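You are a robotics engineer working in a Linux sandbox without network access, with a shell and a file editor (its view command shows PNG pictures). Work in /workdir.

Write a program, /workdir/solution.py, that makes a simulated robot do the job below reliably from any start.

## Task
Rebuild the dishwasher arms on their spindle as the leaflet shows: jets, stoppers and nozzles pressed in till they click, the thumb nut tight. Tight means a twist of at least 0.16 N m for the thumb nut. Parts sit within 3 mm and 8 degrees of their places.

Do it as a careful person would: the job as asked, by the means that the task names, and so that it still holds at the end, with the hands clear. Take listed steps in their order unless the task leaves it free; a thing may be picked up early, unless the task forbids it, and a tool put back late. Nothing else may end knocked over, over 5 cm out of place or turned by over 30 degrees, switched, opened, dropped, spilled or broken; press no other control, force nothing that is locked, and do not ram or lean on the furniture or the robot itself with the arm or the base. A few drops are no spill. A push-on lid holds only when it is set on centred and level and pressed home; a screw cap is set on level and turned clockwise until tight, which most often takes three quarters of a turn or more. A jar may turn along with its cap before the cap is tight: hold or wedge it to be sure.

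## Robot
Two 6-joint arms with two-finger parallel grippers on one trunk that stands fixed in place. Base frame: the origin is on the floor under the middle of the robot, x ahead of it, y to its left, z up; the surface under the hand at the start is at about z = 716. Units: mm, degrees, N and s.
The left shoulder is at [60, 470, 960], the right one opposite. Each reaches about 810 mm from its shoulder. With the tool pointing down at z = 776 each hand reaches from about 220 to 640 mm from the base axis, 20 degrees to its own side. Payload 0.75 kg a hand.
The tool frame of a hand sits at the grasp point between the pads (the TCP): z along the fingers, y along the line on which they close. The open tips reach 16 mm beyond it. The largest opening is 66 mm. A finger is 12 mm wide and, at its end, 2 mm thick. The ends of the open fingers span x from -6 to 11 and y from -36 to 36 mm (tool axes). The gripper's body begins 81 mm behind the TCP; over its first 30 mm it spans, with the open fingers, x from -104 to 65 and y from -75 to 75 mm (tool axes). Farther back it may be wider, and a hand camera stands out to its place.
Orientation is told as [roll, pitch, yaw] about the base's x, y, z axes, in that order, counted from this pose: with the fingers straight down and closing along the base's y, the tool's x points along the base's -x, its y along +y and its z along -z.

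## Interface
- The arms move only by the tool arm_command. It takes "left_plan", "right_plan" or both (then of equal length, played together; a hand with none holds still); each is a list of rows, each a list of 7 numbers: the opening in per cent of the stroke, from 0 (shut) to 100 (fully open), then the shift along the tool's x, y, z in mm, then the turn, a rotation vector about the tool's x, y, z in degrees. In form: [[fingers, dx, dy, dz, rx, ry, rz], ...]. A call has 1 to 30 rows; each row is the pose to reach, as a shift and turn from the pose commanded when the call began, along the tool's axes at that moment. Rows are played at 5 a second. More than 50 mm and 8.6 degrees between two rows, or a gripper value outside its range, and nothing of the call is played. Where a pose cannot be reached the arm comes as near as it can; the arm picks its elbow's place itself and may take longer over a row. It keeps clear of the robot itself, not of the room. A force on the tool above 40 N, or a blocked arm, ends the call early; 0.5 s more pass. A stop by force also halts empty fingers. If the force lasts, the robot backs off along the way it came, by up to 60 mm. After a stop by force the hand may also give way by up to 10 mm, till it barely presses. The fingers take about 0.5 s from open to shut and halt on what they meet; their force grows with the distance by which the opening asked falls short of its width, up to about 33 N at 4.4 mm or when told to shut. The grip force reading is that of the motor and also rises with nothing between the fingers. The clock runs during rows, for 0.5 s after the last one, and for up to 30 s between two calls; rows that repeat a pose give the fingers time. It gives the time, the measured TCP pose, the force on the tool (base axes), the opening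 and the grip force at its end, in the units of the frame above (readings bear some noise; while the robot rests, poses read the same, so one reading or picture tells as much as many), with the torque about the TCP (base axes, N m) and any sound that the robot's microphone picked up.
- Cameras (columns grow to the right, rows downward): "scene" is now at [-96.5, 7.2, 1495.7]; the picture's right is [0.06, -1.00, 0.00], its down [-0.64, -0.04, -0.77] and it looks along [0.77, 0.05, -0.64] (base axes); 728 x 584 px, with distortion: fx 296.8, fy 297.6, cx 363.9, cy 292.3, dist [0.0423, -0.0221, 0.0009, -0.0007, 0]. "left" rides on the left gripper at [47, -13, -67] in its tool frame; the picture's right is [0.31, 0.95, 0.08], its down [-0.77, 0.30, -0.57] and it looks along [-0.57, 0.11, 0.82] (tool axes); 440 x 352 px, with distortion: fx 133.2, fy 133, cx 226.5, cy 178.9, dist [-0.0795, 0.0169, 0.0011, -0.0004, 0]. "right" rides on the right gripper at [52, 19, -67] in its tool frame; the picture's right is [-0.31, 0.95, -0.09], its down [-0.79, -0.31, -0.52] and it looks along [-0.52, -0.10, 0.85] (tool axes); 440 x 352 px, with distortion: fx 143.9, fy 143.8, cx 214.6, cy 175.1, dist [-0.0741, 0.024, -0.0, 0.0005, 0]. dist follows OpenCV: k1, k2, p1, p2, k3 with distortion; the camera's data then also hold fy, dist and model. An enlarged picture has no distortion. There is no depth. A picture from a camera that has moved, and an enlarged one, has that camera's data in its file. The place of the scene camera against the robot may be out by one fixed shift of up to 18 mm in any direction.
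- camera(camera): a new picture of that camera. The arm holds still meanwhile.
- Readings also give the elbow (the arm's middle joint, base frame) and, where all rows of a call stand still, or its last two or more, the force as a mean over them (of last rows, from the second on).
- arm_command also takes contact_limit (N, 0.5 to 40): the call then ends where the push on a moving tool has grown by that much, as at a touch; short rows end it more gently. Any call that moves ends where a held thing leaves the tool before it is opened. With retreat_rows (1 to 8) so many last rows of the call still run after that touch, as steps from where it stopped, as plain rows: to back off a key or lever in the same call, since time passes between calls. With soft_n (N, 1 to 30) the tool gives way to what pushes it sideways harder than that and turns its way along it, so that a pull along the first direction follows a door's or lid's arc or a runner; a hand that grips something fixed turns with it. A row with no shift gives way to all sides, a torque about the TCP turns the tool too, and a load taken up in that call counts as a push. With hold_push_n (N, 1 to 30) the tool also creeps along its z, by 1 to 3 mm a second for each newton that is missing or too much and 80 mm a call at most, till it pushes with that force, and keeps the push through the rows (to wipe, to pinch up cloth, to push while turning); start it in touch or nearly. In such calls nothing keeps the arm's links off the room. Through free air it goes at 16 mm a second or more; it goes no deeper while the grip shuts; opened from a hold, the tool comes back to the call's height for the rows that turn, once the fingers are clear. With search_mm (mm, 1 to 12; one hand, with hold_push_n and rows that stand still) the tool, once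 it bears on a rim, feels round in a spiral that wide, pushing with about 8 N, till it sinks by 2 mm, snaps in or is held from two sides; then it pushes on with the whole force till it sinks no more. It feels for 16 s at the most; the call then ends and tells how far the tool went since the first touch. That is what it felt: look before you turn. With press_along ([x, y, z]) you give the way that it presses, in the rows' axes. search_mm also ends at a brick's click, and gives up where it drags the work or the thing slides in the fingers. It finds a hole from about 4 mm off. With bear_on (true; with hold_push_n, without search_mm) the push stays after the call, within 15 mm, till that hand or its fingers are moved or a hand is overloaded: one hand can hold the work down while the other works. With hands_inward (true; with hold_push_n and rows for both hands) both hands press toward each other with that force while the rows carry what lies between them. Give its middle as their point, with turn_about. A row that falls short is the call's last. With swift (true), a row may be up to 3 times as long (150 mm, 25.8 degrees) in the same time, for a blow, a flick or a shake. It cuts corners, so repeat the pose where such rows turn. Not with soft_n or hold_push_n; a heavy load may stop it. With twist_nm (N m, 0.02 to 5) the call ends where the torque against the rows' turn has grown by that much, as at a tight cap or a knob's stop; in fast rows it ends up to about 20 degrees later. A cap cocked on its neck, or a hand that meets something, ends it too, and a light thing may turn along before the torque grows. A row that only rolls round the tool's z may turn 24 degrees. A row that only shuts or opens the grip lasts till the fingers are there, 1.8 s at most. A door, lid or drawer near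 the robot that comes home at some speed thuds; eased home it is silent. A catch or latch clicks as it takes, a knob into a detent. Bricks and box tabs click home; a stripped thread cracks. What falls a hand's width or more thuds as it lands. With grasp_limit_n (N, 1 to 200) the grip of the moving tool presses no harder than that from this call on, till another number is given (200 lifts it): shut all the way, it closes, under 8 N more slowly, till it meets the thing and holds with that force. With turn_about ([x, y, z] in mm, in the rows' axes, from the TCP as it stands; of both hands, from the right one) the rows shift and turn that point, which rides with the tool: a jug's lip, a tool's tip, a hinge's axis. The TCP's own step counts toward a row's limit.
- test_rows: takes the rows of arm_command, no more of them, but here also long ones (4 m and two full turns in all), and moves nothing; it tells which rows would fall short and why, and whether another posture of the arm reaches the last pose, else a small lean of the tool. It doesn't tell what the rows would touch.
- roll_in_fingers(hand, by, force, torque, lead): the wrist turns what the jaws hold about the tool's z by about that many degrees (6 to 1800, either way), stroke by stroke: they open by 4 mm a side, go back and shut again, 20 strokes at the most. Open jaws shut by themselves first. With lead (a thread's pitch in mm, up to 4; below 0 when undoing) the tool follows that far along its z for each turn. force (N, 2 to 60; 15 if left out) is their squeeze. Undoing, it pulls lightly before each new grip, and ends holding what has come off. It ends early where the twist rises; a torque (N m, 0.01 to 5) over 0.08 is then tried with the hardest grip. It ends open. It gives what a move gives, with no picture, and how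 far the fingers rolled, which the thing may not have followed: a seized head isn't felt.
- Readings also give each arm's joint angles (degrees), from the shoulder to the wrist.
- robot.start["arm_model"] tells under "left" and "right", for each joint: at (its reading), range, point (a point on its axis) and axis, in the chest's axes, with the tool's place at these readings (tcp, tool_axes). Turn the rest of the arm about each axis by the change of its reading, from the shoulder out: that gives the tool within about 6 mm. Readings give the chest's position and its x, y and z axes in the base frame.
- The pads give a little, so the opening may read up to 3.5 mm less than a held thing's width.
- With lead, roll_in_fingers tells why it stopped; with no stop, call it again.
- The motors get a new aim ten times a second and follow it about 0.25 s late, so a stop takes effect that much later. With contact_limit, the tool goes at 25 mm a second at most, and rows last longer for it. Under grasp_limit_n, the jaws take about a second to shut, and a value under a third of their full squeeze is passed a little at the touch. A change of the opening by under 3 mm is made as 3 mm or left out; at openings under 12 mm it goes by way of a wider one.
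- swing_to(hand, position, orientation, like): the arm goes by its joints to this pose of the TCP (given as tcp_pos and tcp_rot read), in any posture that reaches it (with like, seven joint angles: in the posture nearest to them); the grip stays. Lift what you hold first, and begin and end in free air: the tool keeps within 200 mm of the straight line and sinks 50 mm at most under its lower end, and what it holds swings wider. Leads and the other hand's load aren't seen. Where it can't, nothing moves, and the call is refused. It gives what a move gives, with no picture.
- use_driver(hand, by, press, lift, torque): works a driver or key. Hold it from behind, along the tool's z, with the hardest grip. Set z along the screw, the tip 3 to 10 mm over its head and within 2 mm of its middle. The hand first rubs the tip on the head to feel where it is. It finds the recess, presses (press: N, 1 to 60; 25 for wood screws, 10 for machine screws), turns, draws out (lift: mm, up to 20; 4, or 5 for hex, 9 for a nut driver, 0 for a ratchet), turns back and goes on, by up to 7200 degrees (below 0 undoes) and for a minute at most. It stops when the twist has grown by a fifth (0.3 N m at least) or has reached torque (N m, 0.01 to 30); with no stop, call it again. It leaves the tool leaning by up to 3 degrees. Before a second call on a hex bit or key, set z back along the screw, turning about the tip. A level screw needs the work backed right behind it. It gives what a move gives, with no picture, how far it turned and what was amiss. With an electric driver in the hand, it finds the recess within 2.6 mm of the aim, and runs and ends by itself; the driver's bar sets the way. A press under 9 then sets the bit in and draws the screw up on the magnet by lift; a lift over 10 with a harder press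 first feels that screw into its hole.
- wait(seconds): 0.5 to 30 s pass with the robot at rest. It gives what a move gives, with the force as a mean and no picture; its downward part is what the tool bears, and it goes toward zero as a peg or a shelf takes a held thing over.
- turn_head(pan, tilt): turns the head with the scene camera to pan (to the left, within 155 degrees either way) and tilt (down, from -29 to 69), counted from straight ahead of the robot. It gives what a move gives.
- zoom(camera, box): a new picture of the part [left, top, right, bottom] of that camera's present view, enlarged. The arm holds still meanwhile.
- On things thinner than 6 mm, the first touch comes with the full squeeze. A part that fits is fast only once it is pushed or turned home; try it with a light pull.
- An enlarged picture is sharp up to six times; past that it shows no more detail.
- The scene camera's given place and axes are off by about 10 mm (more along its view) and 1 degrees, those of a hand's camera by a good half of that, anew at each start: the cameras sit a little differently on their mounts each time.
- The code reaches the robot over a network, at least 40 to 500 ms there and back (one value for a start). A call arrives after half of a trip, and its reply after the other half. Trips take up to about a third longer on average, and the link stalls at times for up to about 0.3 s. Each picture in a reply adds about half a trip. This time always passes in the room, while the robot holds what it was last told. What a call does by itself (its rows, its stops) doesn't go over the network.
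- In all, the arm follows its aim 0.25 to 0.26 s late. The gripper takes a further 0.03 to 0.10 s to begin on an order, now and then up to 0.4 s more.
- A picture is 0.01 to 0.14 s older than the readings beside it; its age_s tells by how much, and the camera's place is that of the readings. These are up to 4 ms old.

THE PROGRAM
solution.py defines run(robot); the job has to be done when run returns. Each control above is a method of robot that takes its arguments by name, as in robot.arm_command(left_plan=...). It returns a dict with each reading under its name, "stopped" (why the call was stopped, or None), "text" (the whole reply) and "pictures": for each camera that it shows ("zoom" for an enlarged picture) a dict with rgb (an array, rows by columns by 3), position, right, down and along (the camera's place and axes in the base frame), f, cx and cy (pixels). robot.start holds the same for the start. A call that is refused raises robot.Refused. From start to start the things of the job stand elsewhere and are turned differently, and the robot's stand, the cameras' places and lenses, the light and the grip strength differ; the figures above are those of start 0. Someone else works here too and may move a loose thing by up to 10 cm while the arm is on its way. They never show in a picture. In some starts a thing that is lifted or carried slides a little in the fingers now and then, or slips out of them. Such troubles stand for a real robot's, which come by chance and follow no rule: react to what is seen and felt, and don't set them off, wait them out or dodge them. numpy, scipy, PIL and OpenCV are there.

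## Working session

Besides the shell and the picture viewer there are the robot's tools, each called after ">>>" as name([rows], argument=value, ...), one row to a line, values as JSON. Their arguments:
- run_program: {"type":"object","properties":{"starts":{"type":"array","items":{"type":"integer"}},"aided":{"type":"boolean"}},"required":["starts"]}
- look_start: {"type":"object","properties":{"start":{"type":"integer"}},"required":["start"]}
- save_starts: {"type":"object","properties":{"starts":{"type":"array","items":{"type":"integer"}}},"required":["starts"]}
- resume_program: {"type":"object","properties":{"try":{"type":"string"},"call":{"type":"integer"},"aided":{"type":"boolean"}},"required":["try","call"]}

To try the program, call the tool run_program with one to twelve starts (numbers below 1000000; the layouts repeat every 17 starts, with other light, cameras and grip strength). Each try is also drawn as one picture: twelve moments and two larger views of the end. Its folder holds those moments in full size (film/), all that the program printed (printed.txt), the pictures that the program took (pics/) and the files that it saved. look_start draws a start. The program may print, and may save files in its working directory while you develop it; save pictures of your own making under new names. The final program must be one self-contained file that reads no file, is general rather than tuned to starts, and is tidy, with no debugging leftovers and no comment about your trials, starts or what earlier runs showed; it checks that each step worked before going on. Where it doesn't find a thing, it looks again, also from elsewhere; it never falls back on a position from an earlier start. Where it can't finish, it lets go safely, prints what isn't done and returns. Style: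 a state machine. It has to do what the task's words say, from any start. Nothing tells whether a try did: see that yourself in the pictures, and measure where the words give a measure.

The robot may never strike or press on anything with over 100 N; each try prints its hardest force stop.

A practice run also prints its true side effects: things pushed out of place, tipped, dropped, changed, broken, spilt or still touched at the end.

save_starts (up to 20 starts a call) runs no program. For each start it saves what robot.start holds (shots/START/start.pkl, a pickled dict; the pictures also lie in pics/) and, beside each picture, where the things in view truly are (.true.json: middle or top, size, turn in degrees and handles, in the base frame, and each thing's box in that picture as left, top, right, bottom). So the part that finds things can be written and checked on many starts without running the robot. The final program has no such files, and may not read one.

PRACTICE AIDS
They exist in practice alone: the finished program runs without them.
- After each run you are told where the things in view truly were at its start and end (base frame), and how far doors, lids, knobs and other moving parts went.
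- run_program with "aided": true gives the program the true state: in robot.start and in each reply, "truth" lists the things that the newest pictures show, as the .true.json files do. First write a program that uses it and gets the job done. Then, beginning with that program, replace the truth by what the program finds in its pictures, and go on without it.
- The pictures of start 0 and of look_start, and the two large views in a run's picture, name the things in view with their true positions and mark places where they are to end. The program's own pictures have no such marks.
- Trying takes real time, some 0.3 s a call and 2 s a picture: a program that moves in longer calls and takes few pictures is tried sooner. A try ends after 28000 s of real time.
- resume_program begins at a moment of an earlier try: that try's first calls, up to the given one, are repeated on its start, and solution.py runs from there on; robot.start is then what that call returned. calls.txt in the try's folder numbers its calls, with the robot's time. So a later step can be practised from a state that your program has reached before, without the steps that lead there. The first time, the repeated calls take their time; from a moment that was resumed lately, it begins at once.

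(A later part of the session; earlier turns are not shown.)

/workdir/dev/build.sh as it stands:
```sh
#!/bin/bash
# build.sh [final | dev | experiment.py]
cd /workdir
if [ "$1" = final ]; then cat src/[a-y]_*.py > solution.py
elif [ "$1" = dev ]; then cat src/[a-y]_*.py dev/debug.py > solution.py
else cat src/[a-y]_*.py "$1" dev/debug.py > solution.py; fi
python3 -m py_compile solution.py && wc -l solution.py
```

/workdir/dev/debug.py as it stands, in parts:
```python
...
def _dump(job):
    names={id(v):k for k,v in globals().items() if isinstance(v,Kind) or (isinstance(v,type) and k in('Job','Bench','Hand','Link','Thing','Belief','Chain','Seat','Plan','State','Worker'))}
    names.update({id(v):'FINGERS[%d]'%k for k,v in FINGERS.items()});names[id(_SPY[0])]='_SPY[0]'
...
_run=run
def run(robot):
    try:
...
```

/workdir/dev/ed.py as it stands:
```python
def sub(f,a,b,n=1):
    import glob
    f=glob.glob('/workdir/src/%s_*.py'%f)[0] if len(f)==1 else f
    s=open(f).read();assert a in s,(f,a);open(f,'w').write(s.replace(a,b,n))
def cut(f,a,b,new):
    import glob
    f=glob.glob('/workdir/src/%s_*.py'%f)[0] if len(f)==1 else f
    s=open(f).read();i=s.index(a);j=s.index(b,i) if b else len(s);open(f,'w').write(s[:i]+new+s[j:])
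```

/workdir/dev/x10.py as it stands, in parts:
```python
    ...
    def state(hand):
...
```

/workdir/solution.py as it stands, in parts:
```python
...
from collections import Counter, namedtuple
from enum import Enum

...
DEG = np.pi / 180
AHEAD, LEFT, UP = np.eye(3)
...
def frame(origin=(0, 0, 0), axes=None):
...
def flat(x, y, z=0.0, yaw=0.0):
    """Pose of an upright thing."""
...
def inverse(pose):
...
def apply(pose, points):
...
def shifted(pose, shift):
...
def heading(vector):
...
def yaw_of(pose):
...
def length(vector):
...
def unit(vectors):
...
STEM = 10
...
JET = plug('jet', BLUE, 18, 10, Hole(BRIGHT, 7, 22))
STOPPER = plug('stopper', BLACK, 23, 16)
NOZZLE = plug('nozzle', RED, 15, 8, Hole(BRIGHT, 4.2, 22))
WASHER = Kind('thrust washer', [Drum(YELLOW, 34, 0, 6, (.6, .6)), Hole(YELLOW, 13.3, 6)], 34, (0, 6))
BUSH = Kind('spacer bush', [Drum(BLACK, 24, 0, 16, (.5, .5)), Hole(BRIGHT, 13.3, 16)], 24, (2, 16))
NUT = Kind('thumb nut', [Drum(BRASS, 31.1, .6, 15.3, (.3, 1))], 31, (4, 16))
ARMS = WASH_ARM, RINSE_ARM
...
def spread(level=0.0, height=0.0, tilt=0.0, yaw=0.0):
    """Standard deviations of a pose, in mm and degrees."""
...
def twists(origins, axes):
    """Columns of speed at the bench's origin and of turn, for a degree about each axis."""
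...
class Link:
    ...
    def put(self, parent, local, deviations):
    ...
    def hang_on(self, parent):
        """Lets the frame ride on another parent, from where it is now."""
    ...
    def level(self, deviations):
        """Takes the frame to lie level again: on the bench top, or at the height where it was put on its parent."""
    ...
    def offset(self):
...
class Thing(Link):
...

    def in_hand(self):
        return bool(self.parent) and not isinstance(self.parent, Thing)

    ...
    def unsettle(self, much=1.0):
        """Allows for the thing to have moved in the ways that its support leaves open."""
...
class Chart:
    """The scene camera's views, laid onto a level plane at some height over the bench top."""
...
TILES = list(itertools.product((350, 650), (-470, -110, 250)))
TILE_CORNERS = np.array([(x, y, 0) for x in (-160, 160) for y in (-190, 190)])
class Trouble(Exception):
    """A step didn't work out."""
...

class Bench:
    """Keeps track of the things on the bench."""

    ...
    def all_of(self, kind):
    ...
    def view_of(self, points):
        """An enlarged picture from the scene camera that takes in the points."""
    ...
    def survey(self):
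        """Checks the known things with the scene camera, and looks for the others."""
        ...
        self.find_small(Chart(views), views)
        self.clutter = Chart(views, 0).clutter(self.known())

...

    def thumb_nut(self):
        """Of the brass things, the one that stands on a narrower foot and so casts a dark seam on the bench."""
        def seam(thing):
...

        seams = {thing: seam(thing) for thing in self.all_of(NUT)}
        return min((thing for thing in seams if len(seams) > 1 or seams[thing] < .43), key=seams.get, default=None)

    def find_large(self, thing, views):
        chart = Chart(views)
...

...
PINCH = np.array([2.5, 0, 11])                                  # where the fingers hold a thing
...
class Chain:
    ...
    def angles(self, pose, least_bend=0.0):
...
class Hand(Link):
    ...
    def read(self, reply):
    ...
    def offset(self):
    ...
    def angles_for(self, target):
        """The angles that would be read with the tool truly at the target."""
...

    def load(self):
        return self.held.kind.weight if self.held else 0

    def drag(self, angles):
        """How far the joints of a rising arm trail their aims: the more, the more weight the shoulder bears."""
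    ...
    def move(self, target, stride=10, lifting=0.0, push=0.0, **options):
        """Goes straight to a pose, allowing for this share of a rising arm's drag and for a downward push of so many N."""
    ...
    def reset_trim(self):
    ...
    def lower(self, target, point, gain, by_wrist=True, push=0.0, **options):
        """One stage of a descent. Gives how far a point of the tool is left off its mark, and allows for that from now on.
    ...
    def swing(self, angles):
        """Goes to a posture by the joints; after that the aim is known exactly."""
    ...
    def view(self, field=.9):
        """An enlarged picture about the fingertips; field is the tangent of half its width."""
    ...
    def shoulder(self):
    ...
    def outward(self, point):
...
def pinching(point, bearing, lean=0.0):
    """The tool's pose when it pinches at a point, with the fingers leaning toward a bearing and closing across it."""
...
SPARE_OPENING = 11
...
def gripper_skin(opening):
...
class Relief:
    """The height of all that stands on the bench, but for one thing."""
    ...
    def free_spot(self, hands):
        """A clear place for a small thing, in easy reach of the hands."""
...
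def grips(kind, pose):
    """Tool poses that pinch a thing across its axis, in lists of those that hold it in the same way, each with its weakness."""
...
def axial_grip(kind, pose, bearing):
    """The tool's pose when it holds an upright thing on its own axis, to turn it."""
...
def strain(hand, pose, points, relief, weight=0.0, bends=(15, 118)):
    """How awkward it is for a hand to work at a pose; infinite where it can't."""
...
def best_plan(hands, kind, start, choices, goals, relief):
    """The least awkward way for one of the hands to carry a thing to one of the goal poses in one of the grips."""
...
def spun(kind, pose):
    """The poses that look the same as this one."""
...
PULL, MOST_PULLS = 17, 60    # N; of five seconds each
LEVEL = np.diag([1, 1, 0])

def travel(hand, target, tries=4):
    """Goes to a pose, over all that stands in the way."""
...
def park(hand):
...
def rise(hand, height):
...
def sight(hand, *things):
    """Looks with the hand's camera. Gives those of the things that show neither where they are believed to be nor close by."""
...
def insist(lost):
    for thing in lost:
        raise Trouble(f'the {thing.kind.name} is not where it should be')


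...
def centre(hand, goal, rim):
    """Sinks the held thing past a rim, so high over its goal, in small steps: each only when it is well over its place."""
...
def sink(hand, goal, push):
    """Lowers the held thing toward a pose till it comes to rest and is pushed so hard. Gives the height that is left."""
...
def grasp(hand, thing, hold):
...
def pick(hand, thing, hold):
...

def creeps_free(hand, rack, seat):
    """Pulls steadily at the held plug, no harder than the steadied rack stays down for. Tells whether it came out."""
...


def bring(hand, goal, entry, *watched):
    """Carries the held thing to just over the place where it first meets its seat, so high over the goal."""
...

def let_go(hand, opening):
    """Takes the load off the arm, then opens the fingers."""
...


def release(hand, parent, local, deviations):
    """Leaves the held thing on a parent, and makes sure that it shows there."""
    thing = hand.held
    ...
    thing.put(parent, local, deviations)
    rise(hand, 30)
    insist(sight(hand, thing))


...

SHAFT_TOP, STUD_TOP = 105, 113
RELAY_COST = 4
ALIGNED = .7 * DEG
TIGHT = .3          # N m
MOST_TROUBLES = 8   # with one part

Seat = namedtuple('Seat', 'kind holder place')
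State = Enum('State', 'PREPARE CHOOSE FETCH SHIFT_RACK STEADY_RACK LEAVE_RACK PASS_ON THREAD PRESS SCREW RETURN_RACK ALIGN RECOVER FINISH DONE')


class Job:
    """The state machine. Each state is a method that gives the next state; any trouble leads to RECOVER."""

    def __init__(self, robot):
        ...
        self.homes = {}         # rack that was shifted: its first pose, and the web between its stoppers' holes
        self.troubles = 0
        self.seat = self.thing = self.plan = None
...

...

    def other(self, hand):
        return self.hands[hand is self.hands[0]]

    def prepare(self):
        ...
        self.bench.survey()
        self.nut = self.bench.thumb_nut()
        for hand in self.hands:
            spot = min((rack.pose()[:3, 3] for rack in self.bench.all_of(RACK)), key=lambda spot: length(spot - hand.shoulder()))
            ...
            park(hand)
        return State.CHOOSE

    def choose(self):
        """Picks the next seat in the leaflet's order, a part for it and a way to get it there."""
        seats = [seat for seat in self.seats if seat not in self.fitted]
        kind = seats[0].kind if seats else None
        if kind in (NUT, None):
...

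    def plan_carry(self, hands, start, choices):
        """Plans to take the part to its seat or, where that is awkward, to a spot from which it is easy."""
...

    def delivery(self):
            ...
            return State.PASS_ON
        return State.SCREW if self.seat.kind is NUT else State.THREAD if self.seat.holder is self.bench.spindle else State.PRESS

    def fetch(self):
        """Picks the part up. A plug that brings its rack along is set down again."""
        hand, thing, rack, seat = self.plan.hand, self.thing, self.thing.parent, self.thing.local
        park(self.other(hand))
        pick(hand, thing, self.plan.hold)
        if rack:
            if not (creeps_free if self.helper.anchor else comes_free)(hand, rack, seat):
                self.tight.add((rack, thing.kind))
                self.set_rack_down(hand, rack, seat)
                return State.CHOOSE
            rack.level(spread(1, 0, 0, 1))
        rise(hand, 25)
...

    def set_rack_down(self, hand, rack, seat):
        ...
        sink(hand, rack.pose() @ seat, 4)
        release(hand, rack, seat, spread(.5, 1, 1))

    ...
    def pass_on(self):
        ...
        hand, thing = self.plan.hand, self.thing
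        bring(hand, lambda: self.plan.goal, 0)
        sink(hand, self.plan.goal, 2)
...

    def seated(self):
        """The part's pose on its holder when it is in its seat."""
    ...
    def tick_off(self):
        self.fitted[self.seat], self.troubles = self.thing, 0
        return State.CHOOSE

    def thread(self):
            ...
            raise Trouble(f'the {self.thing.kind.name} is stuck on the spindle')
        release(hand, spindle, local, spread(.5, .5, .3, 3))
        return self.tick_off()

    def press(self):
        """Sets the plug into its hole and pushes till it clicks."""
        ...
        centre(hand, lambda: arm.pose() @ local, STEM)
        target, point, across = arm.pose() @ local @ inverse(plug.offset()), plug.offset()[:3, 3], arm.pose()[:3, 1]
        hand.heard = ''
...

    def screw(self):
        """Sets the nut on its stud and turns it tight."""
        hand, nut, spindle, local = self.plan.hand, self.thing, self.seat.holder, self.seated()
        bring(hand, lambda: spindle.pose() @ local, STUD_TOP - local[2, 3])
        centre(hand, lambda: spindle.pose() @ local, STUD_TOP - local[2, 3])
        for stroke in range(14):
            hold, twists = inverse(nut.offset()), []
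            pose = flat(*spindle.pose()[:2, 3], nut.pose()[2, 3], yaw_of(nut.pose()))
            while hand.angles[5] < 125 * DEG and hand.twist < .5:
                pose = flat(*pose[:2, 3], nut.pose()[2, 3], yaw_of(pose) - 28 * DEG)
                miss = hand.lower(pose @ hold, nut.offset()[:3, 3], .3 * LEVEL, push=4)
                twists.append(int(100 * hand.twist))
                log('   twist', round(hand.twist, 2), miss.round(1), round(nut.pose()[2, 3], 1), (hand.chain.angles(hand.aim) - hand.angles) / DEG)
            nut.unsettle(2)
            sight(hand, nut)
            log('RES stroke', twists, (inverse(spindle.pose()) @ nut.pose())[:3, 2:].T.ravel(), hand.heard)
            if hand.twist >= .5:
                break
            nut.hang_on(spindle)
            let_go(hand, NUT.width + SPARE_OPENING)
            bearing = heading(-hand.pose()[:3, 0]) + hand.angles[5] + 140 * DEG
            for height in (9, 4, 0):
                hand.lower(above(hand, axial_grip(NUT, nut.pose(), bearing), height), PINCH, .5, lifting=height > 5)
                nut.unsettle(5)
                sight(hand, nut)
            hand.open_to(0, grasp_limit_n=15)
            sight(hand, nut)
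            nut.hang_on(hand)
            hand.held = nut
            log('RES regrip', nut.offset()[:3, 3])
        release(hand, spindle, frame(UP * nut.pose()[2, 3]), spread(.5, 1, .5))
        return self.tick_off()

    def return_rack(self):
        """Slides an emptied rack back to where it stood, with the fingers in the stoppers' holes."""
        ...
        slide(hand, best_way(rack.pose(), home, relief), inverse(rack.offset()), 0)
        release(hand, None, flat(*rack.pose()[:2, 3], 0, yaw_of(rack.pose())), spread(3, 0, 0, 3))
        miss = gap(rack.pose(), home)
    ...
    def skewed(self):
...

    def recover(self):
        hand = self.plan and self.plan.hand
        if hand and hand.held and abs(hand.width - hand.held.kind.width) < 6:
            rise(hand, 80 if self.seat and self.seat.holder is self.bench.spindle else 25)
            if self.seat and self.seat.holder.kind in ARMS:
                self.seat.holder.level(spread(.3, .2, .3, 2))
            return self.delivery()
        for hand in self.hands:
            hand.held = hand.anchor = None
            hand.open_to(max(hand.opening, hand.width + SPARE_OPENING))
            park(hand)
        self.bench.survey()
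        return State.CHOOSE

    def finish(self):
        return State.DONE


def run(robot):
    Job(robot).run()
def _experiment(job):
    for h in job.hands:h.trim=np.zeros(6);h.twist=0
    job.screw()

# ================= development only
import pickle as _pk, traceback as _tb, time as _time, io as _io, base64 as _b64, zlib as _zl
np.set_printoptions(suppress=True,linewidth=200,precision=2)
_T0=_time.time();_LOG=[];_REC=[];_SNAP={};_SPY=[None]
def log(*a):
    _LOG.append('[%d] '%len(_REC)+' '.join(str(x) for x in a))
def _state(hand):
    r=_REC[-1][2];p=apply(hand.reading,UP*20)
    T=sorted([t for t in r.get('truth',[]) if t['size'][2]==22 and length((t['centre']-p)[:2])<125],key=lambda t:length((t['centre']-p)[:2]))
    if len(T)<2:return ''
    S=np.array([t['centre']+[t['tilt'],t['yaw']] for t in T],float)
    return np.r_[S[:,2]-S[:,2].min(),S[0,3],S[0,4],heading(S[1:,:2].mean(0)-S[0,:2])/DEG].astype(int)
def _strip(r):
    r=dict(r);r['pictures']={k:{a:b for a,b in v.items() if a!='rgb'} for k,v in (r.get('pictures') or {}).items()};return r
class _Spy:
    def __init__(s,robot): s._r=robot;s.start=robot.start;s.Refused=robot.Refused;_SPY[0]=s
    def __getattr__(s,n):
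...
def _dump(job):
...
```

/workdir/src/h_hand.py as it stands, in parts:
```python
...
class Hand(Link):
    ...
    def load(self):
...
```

```bash
cd /workdir && tail -1 solution.py > /tmp/res.txt && cat > dev/x20.py <<'P'
def _experiment(job):
    for h in job.hands:h.trim=np.zeros(6);h.read(job.robot.wait(seconds=.5));h.aim,h.goal=h.reading,h.angles
    hand,nut,spindle=job.plan.hand,job.thing,job.bench.spindle
    hand.held=None;hand.opening=43;hand.swing(hand.angles-hand.drag(hand.angles))
    job.bench.rinse_arm.put(spindle,flat(0,0,83,yaw_of(job.bench.rinse_arm.offset())-122*DEG),spread(.3,.3,1,4))
    nut.put(spindle,frame(UP*106.5),spread(.7,2,2))
    def tr():
        r=next(r for _,_,r in _REC[::-1] if r.get('truth'))
        return [(t['name'][:5],t['yaw'],t['foot_top_z']) for t in r['truth'] if t['name'] in('thumb nut','rinse arm')]
    def rep(t):
        nut.unsettle(5);sight(hand,nut);log('RES',t,nut.offset()[:3,3],(inverse(hand.pose())@nut.pose())[:3,3],hand.width,tr())
    rep('up');over=0
    for stroke in range(6):
        bearing=heading(-hand.pose()[:3,0])+hand.angles[5]+140*DEG
        hold=inverse(nut.pose())@shifted(axial_grip(NUT,nut.pose(),bearing),UP*1)
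        grasp(hand,nut,hold);nut.unsettle(5);sight(hand,nut);nut.hang_on(hand);hand.held=nut
        _SNAP[len(_REC)]=_dump(job);log('RES snap')
        hold=inverse(nut.offset());pose=flat(*nut.pose()[:3,3],yaw_of(nut.pose()));T=[];step=28 if pose[2,3]>105.8 else 10
        while hand.angles[5]<125*DEG and over<14:
            st=4 if hand.twist>.22 else step
            pose=pose@flat(0,0,-.15*st/28,-st*DEG)
            miss=hand.lower(pose@hold,nut.offset()[:3,3],0)
            T.append('%d/%.0f'%(100*hand.twist,(hand.chain.angles(hand.aim)-hand.angles)[5]/DEG)+('!' if hand.heard else ''));over+=hand.twist>.3;hand.heard and log('RES',hand.heard);hand.heard=''
        log('RES',*T,hand.force)
        nut.hang_on(spindle);rep('turned')
        let_go(hand,43);rise(hand,25)
        if over>=14:break
    rep('up')
P
dev/build.sh dev/x20.py; cat /tmp/res.txt >> solution.py
```

```text
1911 solution.py
```

>>> resume_program(try="045_start3", call=609, aided=true)

```text
start 3: the program ran to its end; ended at 1096 s after 114 calls; force stops 1, the hardest at 40 N; side effects: arm nut is still touched; picture: runs/046_start3/film.png
truly, at the start (base frame, mm): thrust washer middle [454.0, 146.0, 721.0], turned -95.0 degrees; wash arm middle [485.0, -97.0, 731.0], turned -98.0 degrees; spacer bush middle [498.0, 132.0, 726.0], turned -100.0 degrees; rinse arm middle [564.0, -71.0, 728.0], turned -87.0 degrees; wash jet middle [391.0, -395.0, 736.0], turned 18.0 degrees; wash jet middle [329.0, -387.0, 735.0], turned -37.0 degrees; wash jet middle [365.0, -360.0, 735.0], turned 51.0 degrees; wash jet middle [253.0, 200.0, 735.0], turned -162.0 degrees; wash jet middle [343.0, 201.0, 735.0], turned -170.0 degrees; wash jet middle [344.0, 157.0, 735.0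], turned 165.0 degrees; clean-out stopper middle [401.0, -333.0, 735.0], turned -142.0 degrees; clean-out stopper middle [427.0, -369.0, 735.0], turned -79.0 degrees; rinse nozzle middle [299.0, 156.0, 735.0], turned -39.0 degrees; rinse nozzle middle [298.0, 200.0, 735.0], turned -145.0 degrees; rinse nozzle middle [355.0, -422.0, 735.0], turned -76.0 degrees; rinse nozzle middle [254.0, 156.0, 735.0], turned 106.0 degrees
truly, at the end (base frame, mm): wash arm middle [408.0, -98.0, 772.0], turned 91.0 degrees; rinse arm middle [408.0, -97.0, 811.0], turned 150.0 degrees; wash jet middle [391.0, -395.0, 736.0], turned 18.0 degrees; wash jet middle [329.0, -387.0, 735.0], turned -37.0 degrees; wash jet middle [365.0, -360.0, 735.0], turned 51.0 degrees; wash jet middle [253.0, 200.0, 735.0], turned -162.0 degrees; wash jet middle [343.0, 201.0, 735.0], turned -170.0 degrees; wash jet middle [344.0, 157.0, 735.0], turned 165.0 degrees; clean-out stopper middle [401.0, -333.0, 735.0], turned -142.0 degrees; clean-out stopper middle [427.0, -369.0, 735.0], turned -79.0 degrees; rinse nozzle middle [299.0, 156.0, 735.0], turned -39.0 degrees; rinse nozzle middle [298.0, 200.0, 735.0], turned -145.0 degrees; rinse nozzle middle [355.0, -422.0, 735.0], turned -76.0 degrees; rinse nozzle middle [254.0, 156.0, 735.0], turned 106.0 degrees; thumb nut middle [408.0, -97.0, 831.0], turned -10.0 degrees; leaflet middle [692.0, -74.0, 851.0], turned -88.0 degrees
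ne 987, in heed
    raise (Halted if 'force' in reply['stopped'] else Trouble)(f'the {self.name} arm {reply["stopped"]}')
<run_path>.Trouble: the right arm stopped in row 2 (right hand): the held thing left the tool; the commanded pose is now the measured one
```

```bash
cd /workdir && W=260 dev/sm 046
```

```text
046_start3
[4] up [0.5 -1.0 107.4] [-0.8 -2.2 61.5] 43.5 [('rinse' 150.0 [801.0 821.0]) ('thumb' -55.0 [825.0 842.0])]
[21] snap
[31] 4/1 5/1 8/0 10/0 14/0 8/0 11/1 12/0 11/0 7/0 [3.4 2.1 8.1]
[32] turned [0.6 -0.7 106.1 ] [-0.8 -0.2 19.1] 31.3 [('rinse' 150.0 [801.0 821.0]) ('thumb' 28.0 [824.0 841.0])]
[52] snap
[62] 9/0 2/0 0/1 2/1 4/1 5/1 1/0 9/1 7/1 10/0 [0.9 0.1 7.7]
[63] turned [0.6 -0.6 105.1] [1.7 -0.1 18.9 ] 31.3 [('rinse' 150.0 [801.0 821.0]) ('thumb' 109.0 [823.0 840.0])]
[83] snap
[114] TROUBLE the right arm stopped in row 2 (right hand): the held thing left the tool
 job=_load(_b64.b64decode(_RESUME[min(_RESUME,key=lambda k:min(length(q-k) for q in ks))]));globals().get('_experiment',Job.run)(job)
```

```bash
cd /workdir && python3 - <<'P'
import pickle,numpy as np
st,rec=pickle.load(open('runs/046_start3/rec.pkl','rb'))
for i,(n,kw,r) in enumerate(rec):
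    if i>=80 and n=='arm_command':
        T={t['name']:t for t in r.get('truth',[])}
        print(i+1,round(kw['right_plan'][-1][6]),r['right_joint angles'][6],r['right_tcp_pos'],r['right_ft_torque'][2],np.round(r['right_wrist_force']),r['right_gripper_width'],r.get('heard') or '',[(T[k]['yaw'],T[k]['foot_top_z'][0]) for k in('thumb nut','rinse arm') if k in T])
print(rec[-1][2]['text'][:300])
P
grep -n "force" runs/04[3-6]_start3/log.txt | cut -c1-200 | head
```

```text
81 0 -137.7 [407.4, -99.0, 843.9] 0.1 [2. 1. 3.] 31.1  [(108.0, 823.0), (150.0, 801.0)]
82 0 -137.7 [407.4, -99.0, 843.9] 0.02 [2. 1. 3.] 30.6  [(108.0, 823.0), (150.0, 801.0)]
84 10 -128.2 [407.4, -99.2, 843.4] 0.11 [14. 14. 10.] 30.6  [(98.0, 823.0), (150.0, 801.0)]
85 10 -118.3 [407.2, -99.3, 843.5] 0.11 [-2. -2.  6.] 30.6  [(88.0, 823.0), (150.0, 801.0)]
86 10 -108.6 [407.3, -99.1, 843.5] 0.11 [-6. -6.  3.] 30.6  [(78.0, 823.0), (150.0, 801.0)]
87 10 -98.5 [407.4, -98.9, 843.5] 0.1 [3. 3. 5.] 30.6  [(68.0, 823.0), (150.0, 801.0)]
88 10 -88.7 [407.8, -98.8, 843.2] 0.09 [10. 11. 12.] 30.6  [(58.0, 823.0), (150.0, 801.0)]
89 10 -78.7 [407.9, -98.8, 843.2] 0.14 [2. 2. 8.] 30.6  [(48.0, 823.0), (150.0, 801.0)]
90 10 -68.8 [408.0, -98.7, 843.1] 0.07 [1. 0. 8.] 30.6  [(39.0, 823.0), (150.0, 801.0)]
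91 10 -59.0 [408.3, -98.6, 843.0] 0.12 [10. 10. 12.] 30.6  [(29.0, 823.0), (150.0, 801.0)]
92 10 -49.0 [408.4, -98.3, 843.1] 0.14 [4. 6. 8.] 30.6  [(19.0, 822.0), (150.0, 801.0)]
93 10 -39.4 [408.5, -98.3, 843.0] 0.2 [2. 1. 7.] 30.6  [(9.0, 822.0), (150.0, 801.0)]
94 10 -29.7 [408.7, -98.4, 842.9] 0.28 [7. 4. 9.] 30.6  [(-1.0, 822.0), (150.0, 801.0)]
95 4 -25.9 [408.8, -98.4, 842.9] 0.36 [14. 13. 11.] 30.6  [(-4.0, 822.0), (150.0, 801.0)]
96 4 -21.8 [408.9, -98.4, 842.9] 0.36 [4. 2. 8.] 30.6  [(-8.0, 822.0), (150.0, 801.0)]
97 4 -18.6 [408.8, -98.6, 842.9] 0.54 [5. 3. 6.] 30.6  [(-11.0, 822.0), (150.0, 801.0)]
98 4 -14.8 [408.2, -99.6, 842.8] 0.57 [6. 3. 7.] 30.8  [(-11.0, 822.0), (150.0, 801.0)]
99 4 -10.2 [408.0, -100.4, 842.1] 0.55 [ 8.  5. 11.] 31.3  [(-11.0, 822.0), (150.0, 801.0)]
100 4 -6.4 [407.1, -101.0, 842.1] 0.51 [-1. -4.  8.] 31.3  [(-11.0, 822.0), (150.0, 801.0)]
101 4 -1.2 [405.9, -101.6, 841.8] 0.3 [ 7.  7. 12.] 30.8  [(-11.0, 822.0), (150.0, 801.0)]
102 4 2.1 [405.2, -102.1, 841.3] 0.36 [ 2.  0. 13.] 30.6  [(-11.0, 822.0), (150.0, 801.0)]
103 4 6.9 [405.4, -101.6, 841.2] 0.17 [-2. -3.  6.] 30.6  [(-11.0, 822.0), (150.0, 801.0)]
104 10 15.9 [406.1, -100.9, 841.3] 0.44 [-4. -6.  6.] 30.6  [(-11.0, 822.0), (150.0, 801.0)]
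105 4 20.3 [405.6, -100.9, 841.2] 0.44 [ 2. -0.  9.] 30.8  [(-11.0, 822.0), (150.0, 801.0)]
106 4 25.3 [404.5, -100.9, 840.4] 0.22 [ 5.  4. 10.] 30.6  [(-10.0, 822.0), (150.0, 801.0)]
107 4 28.8 [403.4, -100.5, 840.3] 0.33 [1. 1. 8.] 30.1  [(-11.0, 822.0), (150.0, 801.0)]
108 4 33.0 [402.7, -100.5, 840.2] 0.19 [-12. -12.   5.] 29.9  [(-11.0, 822.0), (150.0, 801.0)]
109 10 42.5 [400.4, -99.6, 839.8] 0.37 [-7. -4.  7.] 29.2  [(-11.0, 822.0), (150.0, 801.0)]
110 4 47.0 [399.7, -98.8, 839.9] 0.16 [-11.  -5.   7.] 28.3  [(-11.0, 822.0), (150.0, 801.0)]
111 10 56.4 [397.8, -97.3, 839.5] 0.45 [ 3.  9. 12.] 26.7  [(-11.0, 822.0), (150.0, 801.0)]
112 4 60.6 [396.9, -96.2, 839.3] 0.35 [-4.  4.  9.] 26.0  [(-11.0, 822.0), (150.0, 801.0)]
113 4 66.7 [393.4, -93.5, 839.5] -0.08 [-20. -11.   2.] 21.6  [(-10.0, 822.0), (150.0, 801.0)]
114 10 75.7 [387.9, -88.1, 840.5] -0.06 [2. 1. 1.] 0.0  [(-10.0, 822.0), (150.0, 801.0)]
time_s: 1096.0
left_tcp_pos: [323.6, 463.7, 1037.2]
left_tcp_rot: [-0.4, -1.9, 0.7]
left_wrist_force: [-3.4, -0.5, -2.5]
left_ft_torque: [0.06, -0.36, 0.0]
left_gripper_width: 65.8
left_gripper_force: 0.1
left_joint angles: [1.1, -19.1, 0.0, 114.1, 0.3, 83.2, 1.7]
left_elbow: [18.1, 471.0, 1263.1]
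r
runs/043_start3/log.txt:239:[133] arm_ r 10 [0 0 0 0] {'hold_push_n': 6.0, 'search_mm': 4.0, 'press_along': [-0.29, 0.04, 0.95]} -> [406.5, -90.9, 837.8] F [5 8 5] w 46.2 stopped in row 10 (right hand
runs/043_start3/log.txt:240:[133] RES feel 6 [0.1, 0.1, -0.1] 219.6 and): the force on the tool passed its limit 
runs/043_start3/log.txt:459:[272] arm_ r 30 [ 0 31  0 51] {'contact_limit': 2.0} -> [408.6, -102.1, 816.8] F [ 0 -1  0] w 34.5 stopped in row 2 (right hand): the force on the tool changed by as much a
runs/043_start3/log.txt:647:[398] roll r   {'by': 720.0, 'force': 15.0, 'torque': 0.3, 'lead': 1.0} -> [411.8, -97.9, 815.9] F [2 2 4] w 65.8  {'stops so far': '1, the hardest at 40 N', 'fingers rolle
runs/043_start3/log.txt:648:[398] RES time_s: 704.1 left_tcp_pos: [323.3, 463.9, 1037.0] left_tcp_rot: [-0.3, -1.9, 0.6] left_wrist_force: [-4.5, -0.5, -4.9] left_mean force: [-4.73, -0.43, -4.53] lef
runs/043_start3/log.txt:649:[399] roll r   {'by': 720.0, 'force': 15.0, 'torque': 0.3, 'lead': 1.0} -> [411.2, -99.1, 794.1] F [ 3  5 -1] w 66.0  {'stops so far': '1, the hardest at 40 N', 'fingers ro
runs/043_start3/log.txt:650:[399] RES time_s: 771.3 left_tcp_pos: [323.3, 463.9, 1037.1] left_tcp_rot: [-0.3, -1.9, 0.6] left_wrist_force: [-4.7, -0.9, -4.0] left_mean force: [-4.65, -0.58, -4.16] lef
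runs/043_start3/log.txt:651:[400] roll r   {'by': 720.0, 'force': 15.0, 'torque': 0.3, 'lead': 1.0} -> [414.2, -97.6, 792.0] F [0 1 0] w 66.0 the force on the tool changed by as much as was asked; the
runs/043_start3/log.txt:652:[400] RES time_s: 798.2 left_tcp_pos: [323.3, 463.9, 1037.1] left_tcp_rot: [-0.3, -1.9, 0.6] left_wrist_force: [-4.9, -0.9, -4.0] left_ft_torque: [0.08, -0.39, 0.04] left_g
runs/043_start3/log.txt:907:[567] roll r   {'by': 720.0, 'force': 15.0, 'torque': 0.3, 'lead': 1.0} -> [409.8, -99.2, 857.5] F [-4 -3  2] w 31.1 the arm has no room for the strokes {'stops so far': '1
```

```bash
cd /workdir && python3 - <<'P'
import pickle,glob,collections
C=collections.Counter();S=collections.Counter()
for f in sorted(glob.glob('runs/0[34]*/rec.pkl')):
    st,rec=pickle.load(open(f,'rb'));last=None
    for i,(n,kw,r) in enumerate(rec):
        if isinstance(r,str):S['REF '+r[:80]]+=1;continue
        if r.get('heard'):C[n,r['heard'][:60]]+=1
        if r.get('stopped'):S[r['stopped'].split(':')[-1][:70]]+=1
        for t in r.get('truth',[]):
            if t['size'][2]==22 and t['tilt']>40:last=(i,t)
    if last:print(f,last[0],{k:v for k,v in last[1].items() if k!='box'})
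print(C);print(S)
print([k for k in rec[2][2]], rec[2][0]);print([ (n,list(r)) for n,_,r in rec if n=='zoom'][0])
P
```

```text
runs/034_start16/rec.pkl 1 {'name': 'rinse nozzle', 'centre': [369.0, -98.0, 750.0], 'size': [15.0, 15.0, 22.0], 'yaw': 117.0, 'tilt': 90, 'foot_top_z': [742.0, 757.0]}
runs/035_start16/rec.pkl 179 {'name': 'clean-out stopper', 'centre': [368.0, 37.0, 738.0], 'size': [23.0, 23.0, 22.0], 'yaw': 101.0, 'tilt': 90, 'foot_top_z': [725.0, 750.0]}
runs/036_start16/rec.pkl 111 {'name': 'clean-out stopper', 'centre': [376.0, 20.0, 738.0], 'size': [23.0, 23.0, 22.0], 'yaw': -65.0, 'tilt': 90, 'foot_top_z': [722.0, 753.0]}
runs/038_start16/rec.pkl 108 {'name': 'rinse nozzle', 'centre': [429.0, -134.0, 734.0], 'size': [15.0, 15.0, 22.0], 'yaw': -168.0, 'tilt': 90, 'foot_top_z': [723.0, 744.0]}
runs/043_start16/rec.pkl 630 {'name': 'rinse nozzle', 'centre': [256.0, -117.0, 733.0], 'size': [15.0, 15.0, 22.0], 'yaw': 21.0, 'tilt': 90, 'foot_top_z': [723.0, 744.0]}
Counter({('arm_command', 'snap'): 19})
Counter({' the force on the tool changed by as much as was asked; the commanded ': 35, ' it sank and bears again, or is held from two sides; the commanded pos': 28, ' the force on the tool passed its limit at 40 N (the readings are from': 16, ' the held thing left the tool; the commanded pose is now the measured ': 5, 'the force on the tool changed by as much as was asked; the commanded p': 2, 'REF row 1 steps farther than a row can; nothing moved': 1, 'REF it found no way there; nothing moved': 1, 'the arm has no room for the strokes': 1})
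['stopped', 'text', 'time_s', 'left_tcp_pos', 'left_tcp_rot', 'left_wrist_force', 'left_ft_torque', 'left_gripper_width', 'left_gripper_force', 'left_joint angles', 'left_elbow', 'right_tcp_pos', 'right_tcp_rot', 'right_wrist_force', 'right_ft_torque', 'right_gripper_width', 'right_gripper_force', 'right_joint angles', 'right_elbow', 'chest position', 'chest axes', 'head pan, tilt', 'stops so far', 'truth', 'pictures'] swing_to
('zoom', ['stopped', 'text', '1.30 times; it has an f, cx and cy of its own', 'truth', 'pictures'])
```

```bash
cd /workdir && cat dev/crop.py dev/pic.py dev/replay.py; ls runs/043_start16/pics | tail -14; ls runs/038_start16/pics | tail -6
```

```text
from lib import *
# crop.py x y half RUN:n ...
x,y,h=map(int,sys.argv[1:4]);ims=[]
for a in sys.argv[4:]:
    d,n=a.split(':');st,rec,f=recpics('/workdir/runs/'+d);im=np.array(Image.open(f[int(n)]).convert('RGB'))[y-h:y+h,x-h:x+h]
    ims.append(cv2.resize((255*(im/255)**.65).astype(np.uint8),(320,320),interpolation=cv2.INTER_CUBIC))
mont(ims,min(len(ims),4),labels=sys.argv[4:])
from lib import *
# pic.py RUN n n ... [RUN n ...]: the latest zoom at or before each call
ims=[];lab=[]
for a in sys.argv[1:]:
    if '_' in a:st,rec,f=recpics('/workdir/runs/'+a);continue
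    n=max(i for i in f if i<=int(a));ims.append(np.array(Image.open(f[n]).convert('RGB')));lab.append(n)
mont(ims,min(len(ims),3),labels=lab,size=(440,352) if len(ims)>2 else (660,528))
# replay.py rundir [calls to draw...]: runs solution.py against the recorded replies
import os;os.environ['OPENBLAS_NUM_THREADS']='1'
import sys,pickle,glob,json
from u import *
import lib
d=sys.argv[1];d=d if d[0]=='/' else '/workdir/runs/'+d
start,rec=pickle.load(open(d+'/rec.pkl','rb'));want=[int(a) for a in sys.argv[2:]]
files={n:iter(sorted((f for f in glob.glob(d+'/pics/*_%s.png'%n) if '/000_' not in f),key=lambda f:int(os.path.basename(f).split('_')[0]))) for n in('zoom','scene','left','right')}
class End(BaseException):pass
class Mock:
    class Refused(Exception):pass
    i=0
    def __getattr__(s,n):
        def f(**kw):
            if s.i>=len(rec) or (want and s.i>=max(want)):raise End()
            m,k,r=rec[s.i];s.i+=1
            if m!=n:print('diverged at',s.i,m,n);raise End()
            if isinstance(r,str):raise s.Refused(r)
            for c,p in r['pictures'].items():p['rgb']=np.array(Image.open(next(files[c])).convert('RGB'))
            return r
        return f
m=Mock();m.start=start;ims={}
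def hook(view,sc):
    if m.i in want:ims[m.i]=lib.drawv(view)
G={'_HOOK':hook};exec(compile(open(os.environ.get('SOL',d+'/solution.py')).read(),'solution.py','exec'),G)
if os.environ.get('PRE'):exec(open(os.environ['PRE']).read(),G)
try:G['run'](m)
except End:pass
open('/tmp/replay.txt','w').write('\n'.join(G['_LOG'])+'\n')
if ims:n=len(ims);mont(list(ims.values()),min(n,3),labels=list(ims),size=(880,702) if n<3 else (587,468))
670_zoom.json
670_zoom.png
672_zoom.json
672_zoom.png
674_zoom.json
674_zoom.png
676_zoom.json
676_zoom.png
679_zoom.json
679_zoom.png
682_zoom.json
682_zoom.png
686_zoom.json
686_zoom.png
378_zoom.json
378_zoom.png
385_zoom.json
385_zoom.png
389_zoom.json
389_zoom.png
```

```bash
cd /workdir && cp -r src /tmp/src_046 && cd dev && python3 - <<'P'
from ed import *
sub('a','from enum import Enum','from contextlib import suppress\nfrom enum import Enum')
sub('g','''class Bench:''','''class Lost(Trouble):
    """A thing doesn't show where it is believed to be."""


class Bench:''')
sub('j',"raise Trouble(f'the {thing.kind.name} is not where it should be')","raise Lost(f'the {thing.kind.name} is not where it should be')")
sub('j',"LEVEL = np.diag([1, 1, 0])","""HALF_STROKE = 140 * DEG      # of the wrist
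PITCH = 1.5
TIGHT, FIRM = .2, .26        # N m: the least twist that leaves no doubt, and the one aimed for
LEVEL = np.diag([1, 1, 0])""")
sub('j','''def creeps_free(hand, rack, seat):''','''def creeps_free(hand, rack, seat):''')
sub('j','''def let_go(hand, opening):''','''def wound_back(hand, pose):
    """A pose of the tool, turned about its axis so that the wrist has a whole clockwise stroke before it."""
    return pose @ flat(0, 0, 0, -HALF_STROKE - hand.angles_for(pose)[5])


def twirl(hand, twists, push=0.0):
    """Turns the held nut for a stroke, or till it is firm. Gives the twist beyond the usual one, which is the wrist's friction."""
    nut = hand.held
    hold, pose = inverse(nut.offset()), flat(*nut.pose()[:3, 3], yaw_of(nut.pose()))
    most, stiff = 0, 0
    while hand.angles[5] < HALF_STROKE - 10 * DEG and most < FIRM and stiff < 7:
        step = 5 if stiff else 20
        pose = pose @ flat(0, 0, -PITCH * step / 360, -step * DEG)
        hand.lower(pose @ hold, PINCH, 0, push=push)
        twists.append(hand.twist)
        excess = twists[-2:] - np.median(twists)
        most, stiff = max(most, excess.mean()), stiff + 1 if excess.max() > .1 else 0
    log('RES twirl', round(most, 2), round(np.median(twists), 2), np.round(twists[-5:], 2), round(hand.angles[5] / DEG), hand.heard)
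    return most


def let_go(hand, opening):''')
sub('j','''    rise(hand, 30)
    insist(sight(hand, thing))
''','''    rise(hand, 30)
    return sight(hand, thing)
''')
sub('j','Leaves the held thing on a parent, and makes sure that it shows there.',"Leaves the held thing on a parent. Gives it as lost if it doesn't show there.")
cut('k','SHAFT_TOP, STUD_TOP','class Job','''SHAFT_TOP, STUD_TOP = 105, 113
RELAY_COST = 4
ALIGNED = .7 * DEG
MOST_TROUBLES, MOST_VISITS = 12, 30     # for one part

Seat = namedtuple('Seat', 'kind holder place')
State = Enum('State', 'PREPARE CHOOSE FETCH SHIFT_RACK STEADY_RACK LEAVE_RACK RETURN_RACK PASS_ON THREAD INSERT PRESS '
                      'ALIGN SCREW TIGHTEN RECOVER BACK_OFF FREE_HANDS SEARCH FINISH DONE')


''')
cut('k','        self.troubles = 0','    def other(','''        self.visits = Counter()     # of each state, since the last part was fitted
        self.twists = []
        self.seat = self.thing = self.origin = self.plan = self.failed = self.trouble = None
        self.state = State.PREPARE

    def run(self):
        while self.state is not State.DONE:
            self.visits[self.state] += 1
            try:
                self.state = getattr(self, self.state.name.lower())()
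            except (Trouble, self.robot.Refused) as trouble:
                self.failed, self.trouble, self.state = self.state, str(trouble), State.RECOVER
            if self.visits[self.state] > MOST_VISITS:
                self.state = State.FINISH

    def open_seats(self):
        """The empty seats of the leaflet's present step."""
        seats = [seat for seat in self.seats if seat not in self.fitted]
        return [seat for seat in seats if seat.kind is seats[0].kind]

    def loose(self, kind):
        return [thing for thing in self.bench.all_of(kind) if thing not in self.fitted.values()]

''')
sub('k',"        self.nut = self.bench.thumb_nut()\n","")
cut('k','''        seats = [seat for seat in self.seats if seat not in self.fitted]
        kind = seats[0]''','    def plan_carry','''        seats = self.open_seats()
        kind = seats[0].kind if seats else None
        if kind in (NUT, None):
            if self.homes and self.visits[State.RETURN_RACK] < 5:
                return State.RETURN_RACK
            if self.visits[State.ALIGN] < MOST_VISITS and self.skewed():
                return State.ALIGN
        if not seats:
            return State.FINISH
        loose = self.loose(kind)
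        stuck = [thing for thing in loose if (thing.parent, kind) in self.tight]
        if self.helper.anchor and not stuck:
            return State.LEAVE_RACK
        if not loose:
            raise Trouble(f'no {kind.name} is in sight')
        for self.seat, self.thing in itertools.product(seats, loose):
            if self.thing.parent is self.seat.holder and abs(self.thing.local[0, 3] - self.seat.place[0]) < 5:
                if self.seat.holder is self.bench.spindle:
                    return State.TIGHTEN if kind is NUT else self.tick_off()
                break
        else:
            self.seat = min(seats, key=lambda seat: apply(seat.holder.pose(), seat.place)[1])
            self.thing = min(stuck or loose, key=lambda thing: thing.pose()[1, 3])
            if stuck and not self.helper.anchor:
                return State.STEADY_RACK
        self.origin = self.thing.pose()
        self.plan_carry([hand for hand in self.hands if not hand.anchor], self.origin, list(grips(kind, self.origin)))
        return State.FETCH

''')
sub('k',"else State.PRESS\n","else State.INSERT\n")
sub('k','''        park(self.other(hand))
        pick(hand, thing, self.plan.hold)
        if rack:
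''','''        park(self.other(hand))
        pick(hand, thing, self.plan.hold)
        if rack and rack.kind in ARMS:
            return State.PRESS
        if rack:
            if self.helper.anchor:
                self.helper.move(self.helper.pose(), push=20)
''')
sub('k',"        release(hand, rack, seat, spread(.5, 1, 1))","        insist(release(hand, rack, seat, spread(.5, 1, 1)))")
cut('k','        bring(hand, lambda: self.plan.goal, 0)','        return State.CHOOSE','''        with suppress(Lost):
            bring(hand, lambda: self.plan.goal, 0)
        sink(hand, self.plan.goal, 2)
        insist(release(hand, None, flat(*thing.pose()[:2, 3], 0, yaw_of(thing.pose())), spread(2, 0, 0, 2)))
''')
sub('k',"        self.fitted[self.seat], self.troubles = self.thing, 0\n","        self.fitted[self.seat] = self.thing\n        self.visits.clear()\n")
sub('k',"        release(hand, spindle, local, spread(.5, .5, .3, 3))","        insist(release(hand, spindle, local, spread(.5, .5, .3, 3)))")
cut('k','    def press(self):','        target, point, across','''    def insert(self):
        """Sets the plug into its hole."""
        hand, arm, local = self.plan.hand, self.seat.holder, self.seated()
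        bring(hand, lambda: arm.pose() @ local, STEM, arm)
        centre(hand, lambda: arm.pose() @ local, STEM)
        return State.PRESS

    def press(self):
        """Pushes the plug till it clicks."""
        hand, plug, arm, local = self.plan.hand, self.thing, self.seat.holder, self.seated()
''')
cut('k','    def screw(self):','    def return_rack','''    def screw(self):
        """Sets the nut on its stud and starts it on the thread, which a light pull proves."""
        hand, nut, spindle = self.plan.hand, self.thing, self.seat.holder
        yaw = yaw_of(wound_back(hand, self.plan.goal @ inverse(nut.offset())) @ nut.offset())

        def on_stud():
            return flat(*apply(spindle.pose(), UP * STUD_TOP), yaw)

        bring(hand, on_stud, 3)
        centre(hand, on_stud, 4)
        sink(hand, on_stud(), 2)
        twirl(hand, self.twists, push=4)
        rise(hand, 10)
        nut.unsettle(3)
        sight(hand, nut)
        log('RES nut pulled', round(nut.pose()[2, 3], 1), hand.force)
        if nut.pose()[2, 3] > STUD_TOP + 4:
            raise Trouble('the thumb nut does not take the thread')
        release(hand, spindle, frame(UP * STUD_TOP), spread(.5, 2, 1))
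        return State.TIGHTEN

    def tighten(self):
        """Gives the nut another stroke, or as much of one as makes it tight."""
        hand, nut, spindle = self.plan.hand, self.thing, self.seat.holder
        height = nut.offset()[2, 3]
        pick(hand, nut, inverse(nut.pose()) @ wound_back(hand, axial_grip(NUT, shifted(nut.pose(), UP), 0)))
        twist = twirl(hand, self.twists)
        release(hand, spindle, frame(UP * (height - PITCH / 2)), spread(.5, 1, 1))
        log('RES nut at', nut.offset()[:3, 3])
        if twist < TIGHT or nut.offset()[2, 3] > SHAFT_TOP + 2.5:
            return State.TIGHTEN
        return self.tick_off()

''')
sub('k',"        release(hand, None, flat(*rack.pose()[:2, 3], 0, yaw_of(rack.pose())), spread(3, 0, 0, 3))","        insist(release(hand, None, flat(*rack.pose()[:2, 3], 0, yaw_of(rack.pose())), spread(3, 0, 0, 3)))")
cut('k','    def recover(self):','def run(robot)','''    def recover(self):
        """Takes stock after a step has failed."""
        reply = self.robot.wait(seconds=1)
        for hand in self.hands:
            hand.read(reply)
            hand.goal = hand.chain.angles(hand.aim)
        for arm in self.bench.wash_arm, self.bench.rinse_arm:
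            if arm.parent is self.bench.spindle:
                arm.level(spread(.3, .2, .3, 4))
        carrying = any(hand.grips() for hand in self.hands)
        if carrying and self.failed in (State.THREAD, State.INSERT, State.PRESS, State.SCREW):
            return State.BACK_OFF
        return State.FREE_HANDS

    def back_off(self):
        """Lifts the part clear to try again. Every third time, or if it doesn't show, it is set down for a new grip."""
        hand, thing, kind = self.plan.hand, self.thing, self.thing.kind
        clear = STUD_TOP if self.seat.holder is self.bench.spindle else self.seat.holder.pose()[2, 3] + 20
        rise(hand, max(clear - thing.pose()[2, 3], 0) + 20)
        thing.unsettle(3)
        if sight(hand, thing) or self.visits[State.BACK_OFF] % 3 == 0:
            self.seat = None
        relief = Relief(self.bench, thing)
        place = self.plan.goal if self.seat else self.origin if kind in ARMS else relief.free_spot(self.hands)
        self.plan = best_plan([hand], kind, thing.pose(), [(0, [hand.pose()])], spun(kind, place), relief)
        if not self.plan.hand:
            raise Trouble(f'the {kind.name} sits askew in the fingers')
        return self.delivery()

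    def free_hands(self):
        """Sets down what is held, right where it is, and takes the hands out of the way."""
        for hand in sorted(self.hands, key=lambda hand: bool(hand.anchor)):
            thing = hand.held
            if self.failed is State.TIGHTEN:
                self.thing.put(self.bench.spindle, frame(UP * min(self.thing.pose()[2, 3], STUD_TOP)), spread(.5, 3, 1))
            elif thing:
                if hand.grips():
                    hand.reset_trim()
                    with suppress(Trouble):
                        sink(hand, shifted(thing.pose(), -UP * thing.pose()[2, 3]), 2)
                thing.forget()
            if not hand.opening:
                let_go(hand, hand.width + SPARE_OPENING)
            park(hand)
        return State.SEARCH if self.visits[State.RECOVER] < MOST_TROUBLES else State.FINISH

    def search(self):
        self.bench.survey()
        return State.CHOOSE

    def finish(self):
        """Takes the hands clear and tells what is left to do."""
        for hand in self.hands:
            with suppress(Trouble, self.robot.Refused):
                park(hand)
        undone = [f'{count} x {name} not fitted' for name, count in
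                  Counter(seat.kind.name for seat in self.seats if seat not in self.fitted).items()]
        undone += ['a rack is not back in its place'] * len(self.homes)
        print(f'Not done: {", ".join(undone)}. Last trouble: {self.trouble}.' if undone else 'The spray arms are rebuilt.')
        return State.DONE


''')
sub('d','''    def in_hand(self):''','''    def forget(self):
        self.hang_on(None)
        self.found = False

    def in_hand(self):''')
sub('h','''    def load(self):''','''    def grips(self):
        return bool(self.held) and not self.opening and self.width > 3

    def load(self):''')
sub('g','''        self.clutter = Chart(views, 0)''','''        self.sort_brass()
        self.clutter = Chart(views, 0)''')
sub('g','''    def thumb_nut(self):
        """Of the brass things, the one that stands on a narrower foot and so casts a dark seam on the bench."""''','''    def sort_brass(self):
        """Tells the thumb nut from a cap like it: the nut stands on a narrower foot, and so casts a dark seam on the bench."""''')
cut('g','        seams = {thing','    def find_large','''        if len(self.all_of(NUT)) > 1:
            cap = max(self.all_of(NUT), key=seam)
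            self.things.remove(cap)
            self.small.remove(cap)

''')
sub('debug.py',"'Worker')","'Worker','Lost')")
P
cat > x21.py <<'P'
def _drops(job):
    b=job.bench;rng=np.random.default_rng(int(abs(job.robot.start['left_tcp_pos'][0])*10))
    job.prepare()
    for kind,seat in [(WASHER,0),(BUSH,10),(NUT,16),(STOPPER,10),(STOPPER,10),(NOZZLE,10),(NOZZLE,10),(NOZZLE,10),(JET,10),(JET,10)]:
        L=b.all_of(kind)
        if kind is JET:L=[t for t in L if t.parent is not tightrack]
        if kind is STOPPER:tightrack=L[0].parent
        if not L:continue
        t=job.thing=L[0];rel=Relief(b,t)
        try:
            job.plan=best_plan(job.hands,kind,t.pose(),list(grips(kind,t.pose())),[t.pose()],rel);job.seat=None
            if not job.plan.hand:continue
            if job.fetch() is State.CHOOSE:continue
            h=job.plan.hand;d=(b.spindle.pose()-t.pose())[:3,3]*(1,1,0);s=rng.uniform(.15,.75)
            if rng.random()<.6:h.move(shifted(h.pose(),UP*90),20,lifting=1)
            else:rise(h,30)
            h.move(shifted(h.pose(),d*s*(.6 if h is job.helper else 1)),20,lifting=1);h.opening=kind.width+6
            h.move(shifted(h.pose(),unit(d)*40),15,lifting=1);t.forget();h.held=None
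            log('RES drop',kind.name,h.reading[:3,3].round())
        except Trouble:
            job.recover();job.free_hands()
    for h in job.hands:park(h)
    _SNAP[len(_REC)]=_dump(job);log('RES survey')
    views=[b.view_of(TILE_CORNERS+(x,y,0)) for x,y in TILES]
    T={tuple(t['centre']):t for _,_,r in _REC[-6:] for t in r['truth'] if max(t['size'])<40}
    known=[t.pose()[:2,3] for t in b.known() if t in b.small]
    for c,t in sorted(T.items(),key=lambda k:k[0][1]):
        p=apply(b.base.pose(),c)
        if min([length(p[:2]-k) for k in known],default=99)<22:continue
        h=job.hands[int(p[1]>0)];park(job.other(h));h.opening=40
        pose=pinching(np.r_[p[:2],65],h.outward(p),(10 if length((p-h.shoulder())[:2])<540 else 35)*DEG)
        if strain(h,pose,gripper_skin(40),Relief(b))==np.inf:log('RES far',t['name'],c,t['tilt']);continue
        travel(h,pose);v=h.view();_SNAP[len(_REC)]=_dump(job);log('RES close',t['name'],c,t['tilt'],t['yaw'],t['foot_top_z'])
_jobrun=Job.run
def _run2(self):
    (_drops if any(length(np.array(p)-self.robot.start['left_tcp_pos'])<.6 for p in _DROP) else _jobrun)(self)
Job.run=_run2
P
python3 - >> x21.py <<'P'
import pickle
print('_DROP=%r'%[list(pickle.load(open('/workdir/shots/%d/start.pkl'%s,'rb'))['left_tcp_pos']) for s in (2,4,6,8)])
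P
cd ..; dev/build.sh dev/x21.py; python3 -m pyflakes solution.py 2>/dev/null | head
```

```text
2034 solution.py
```

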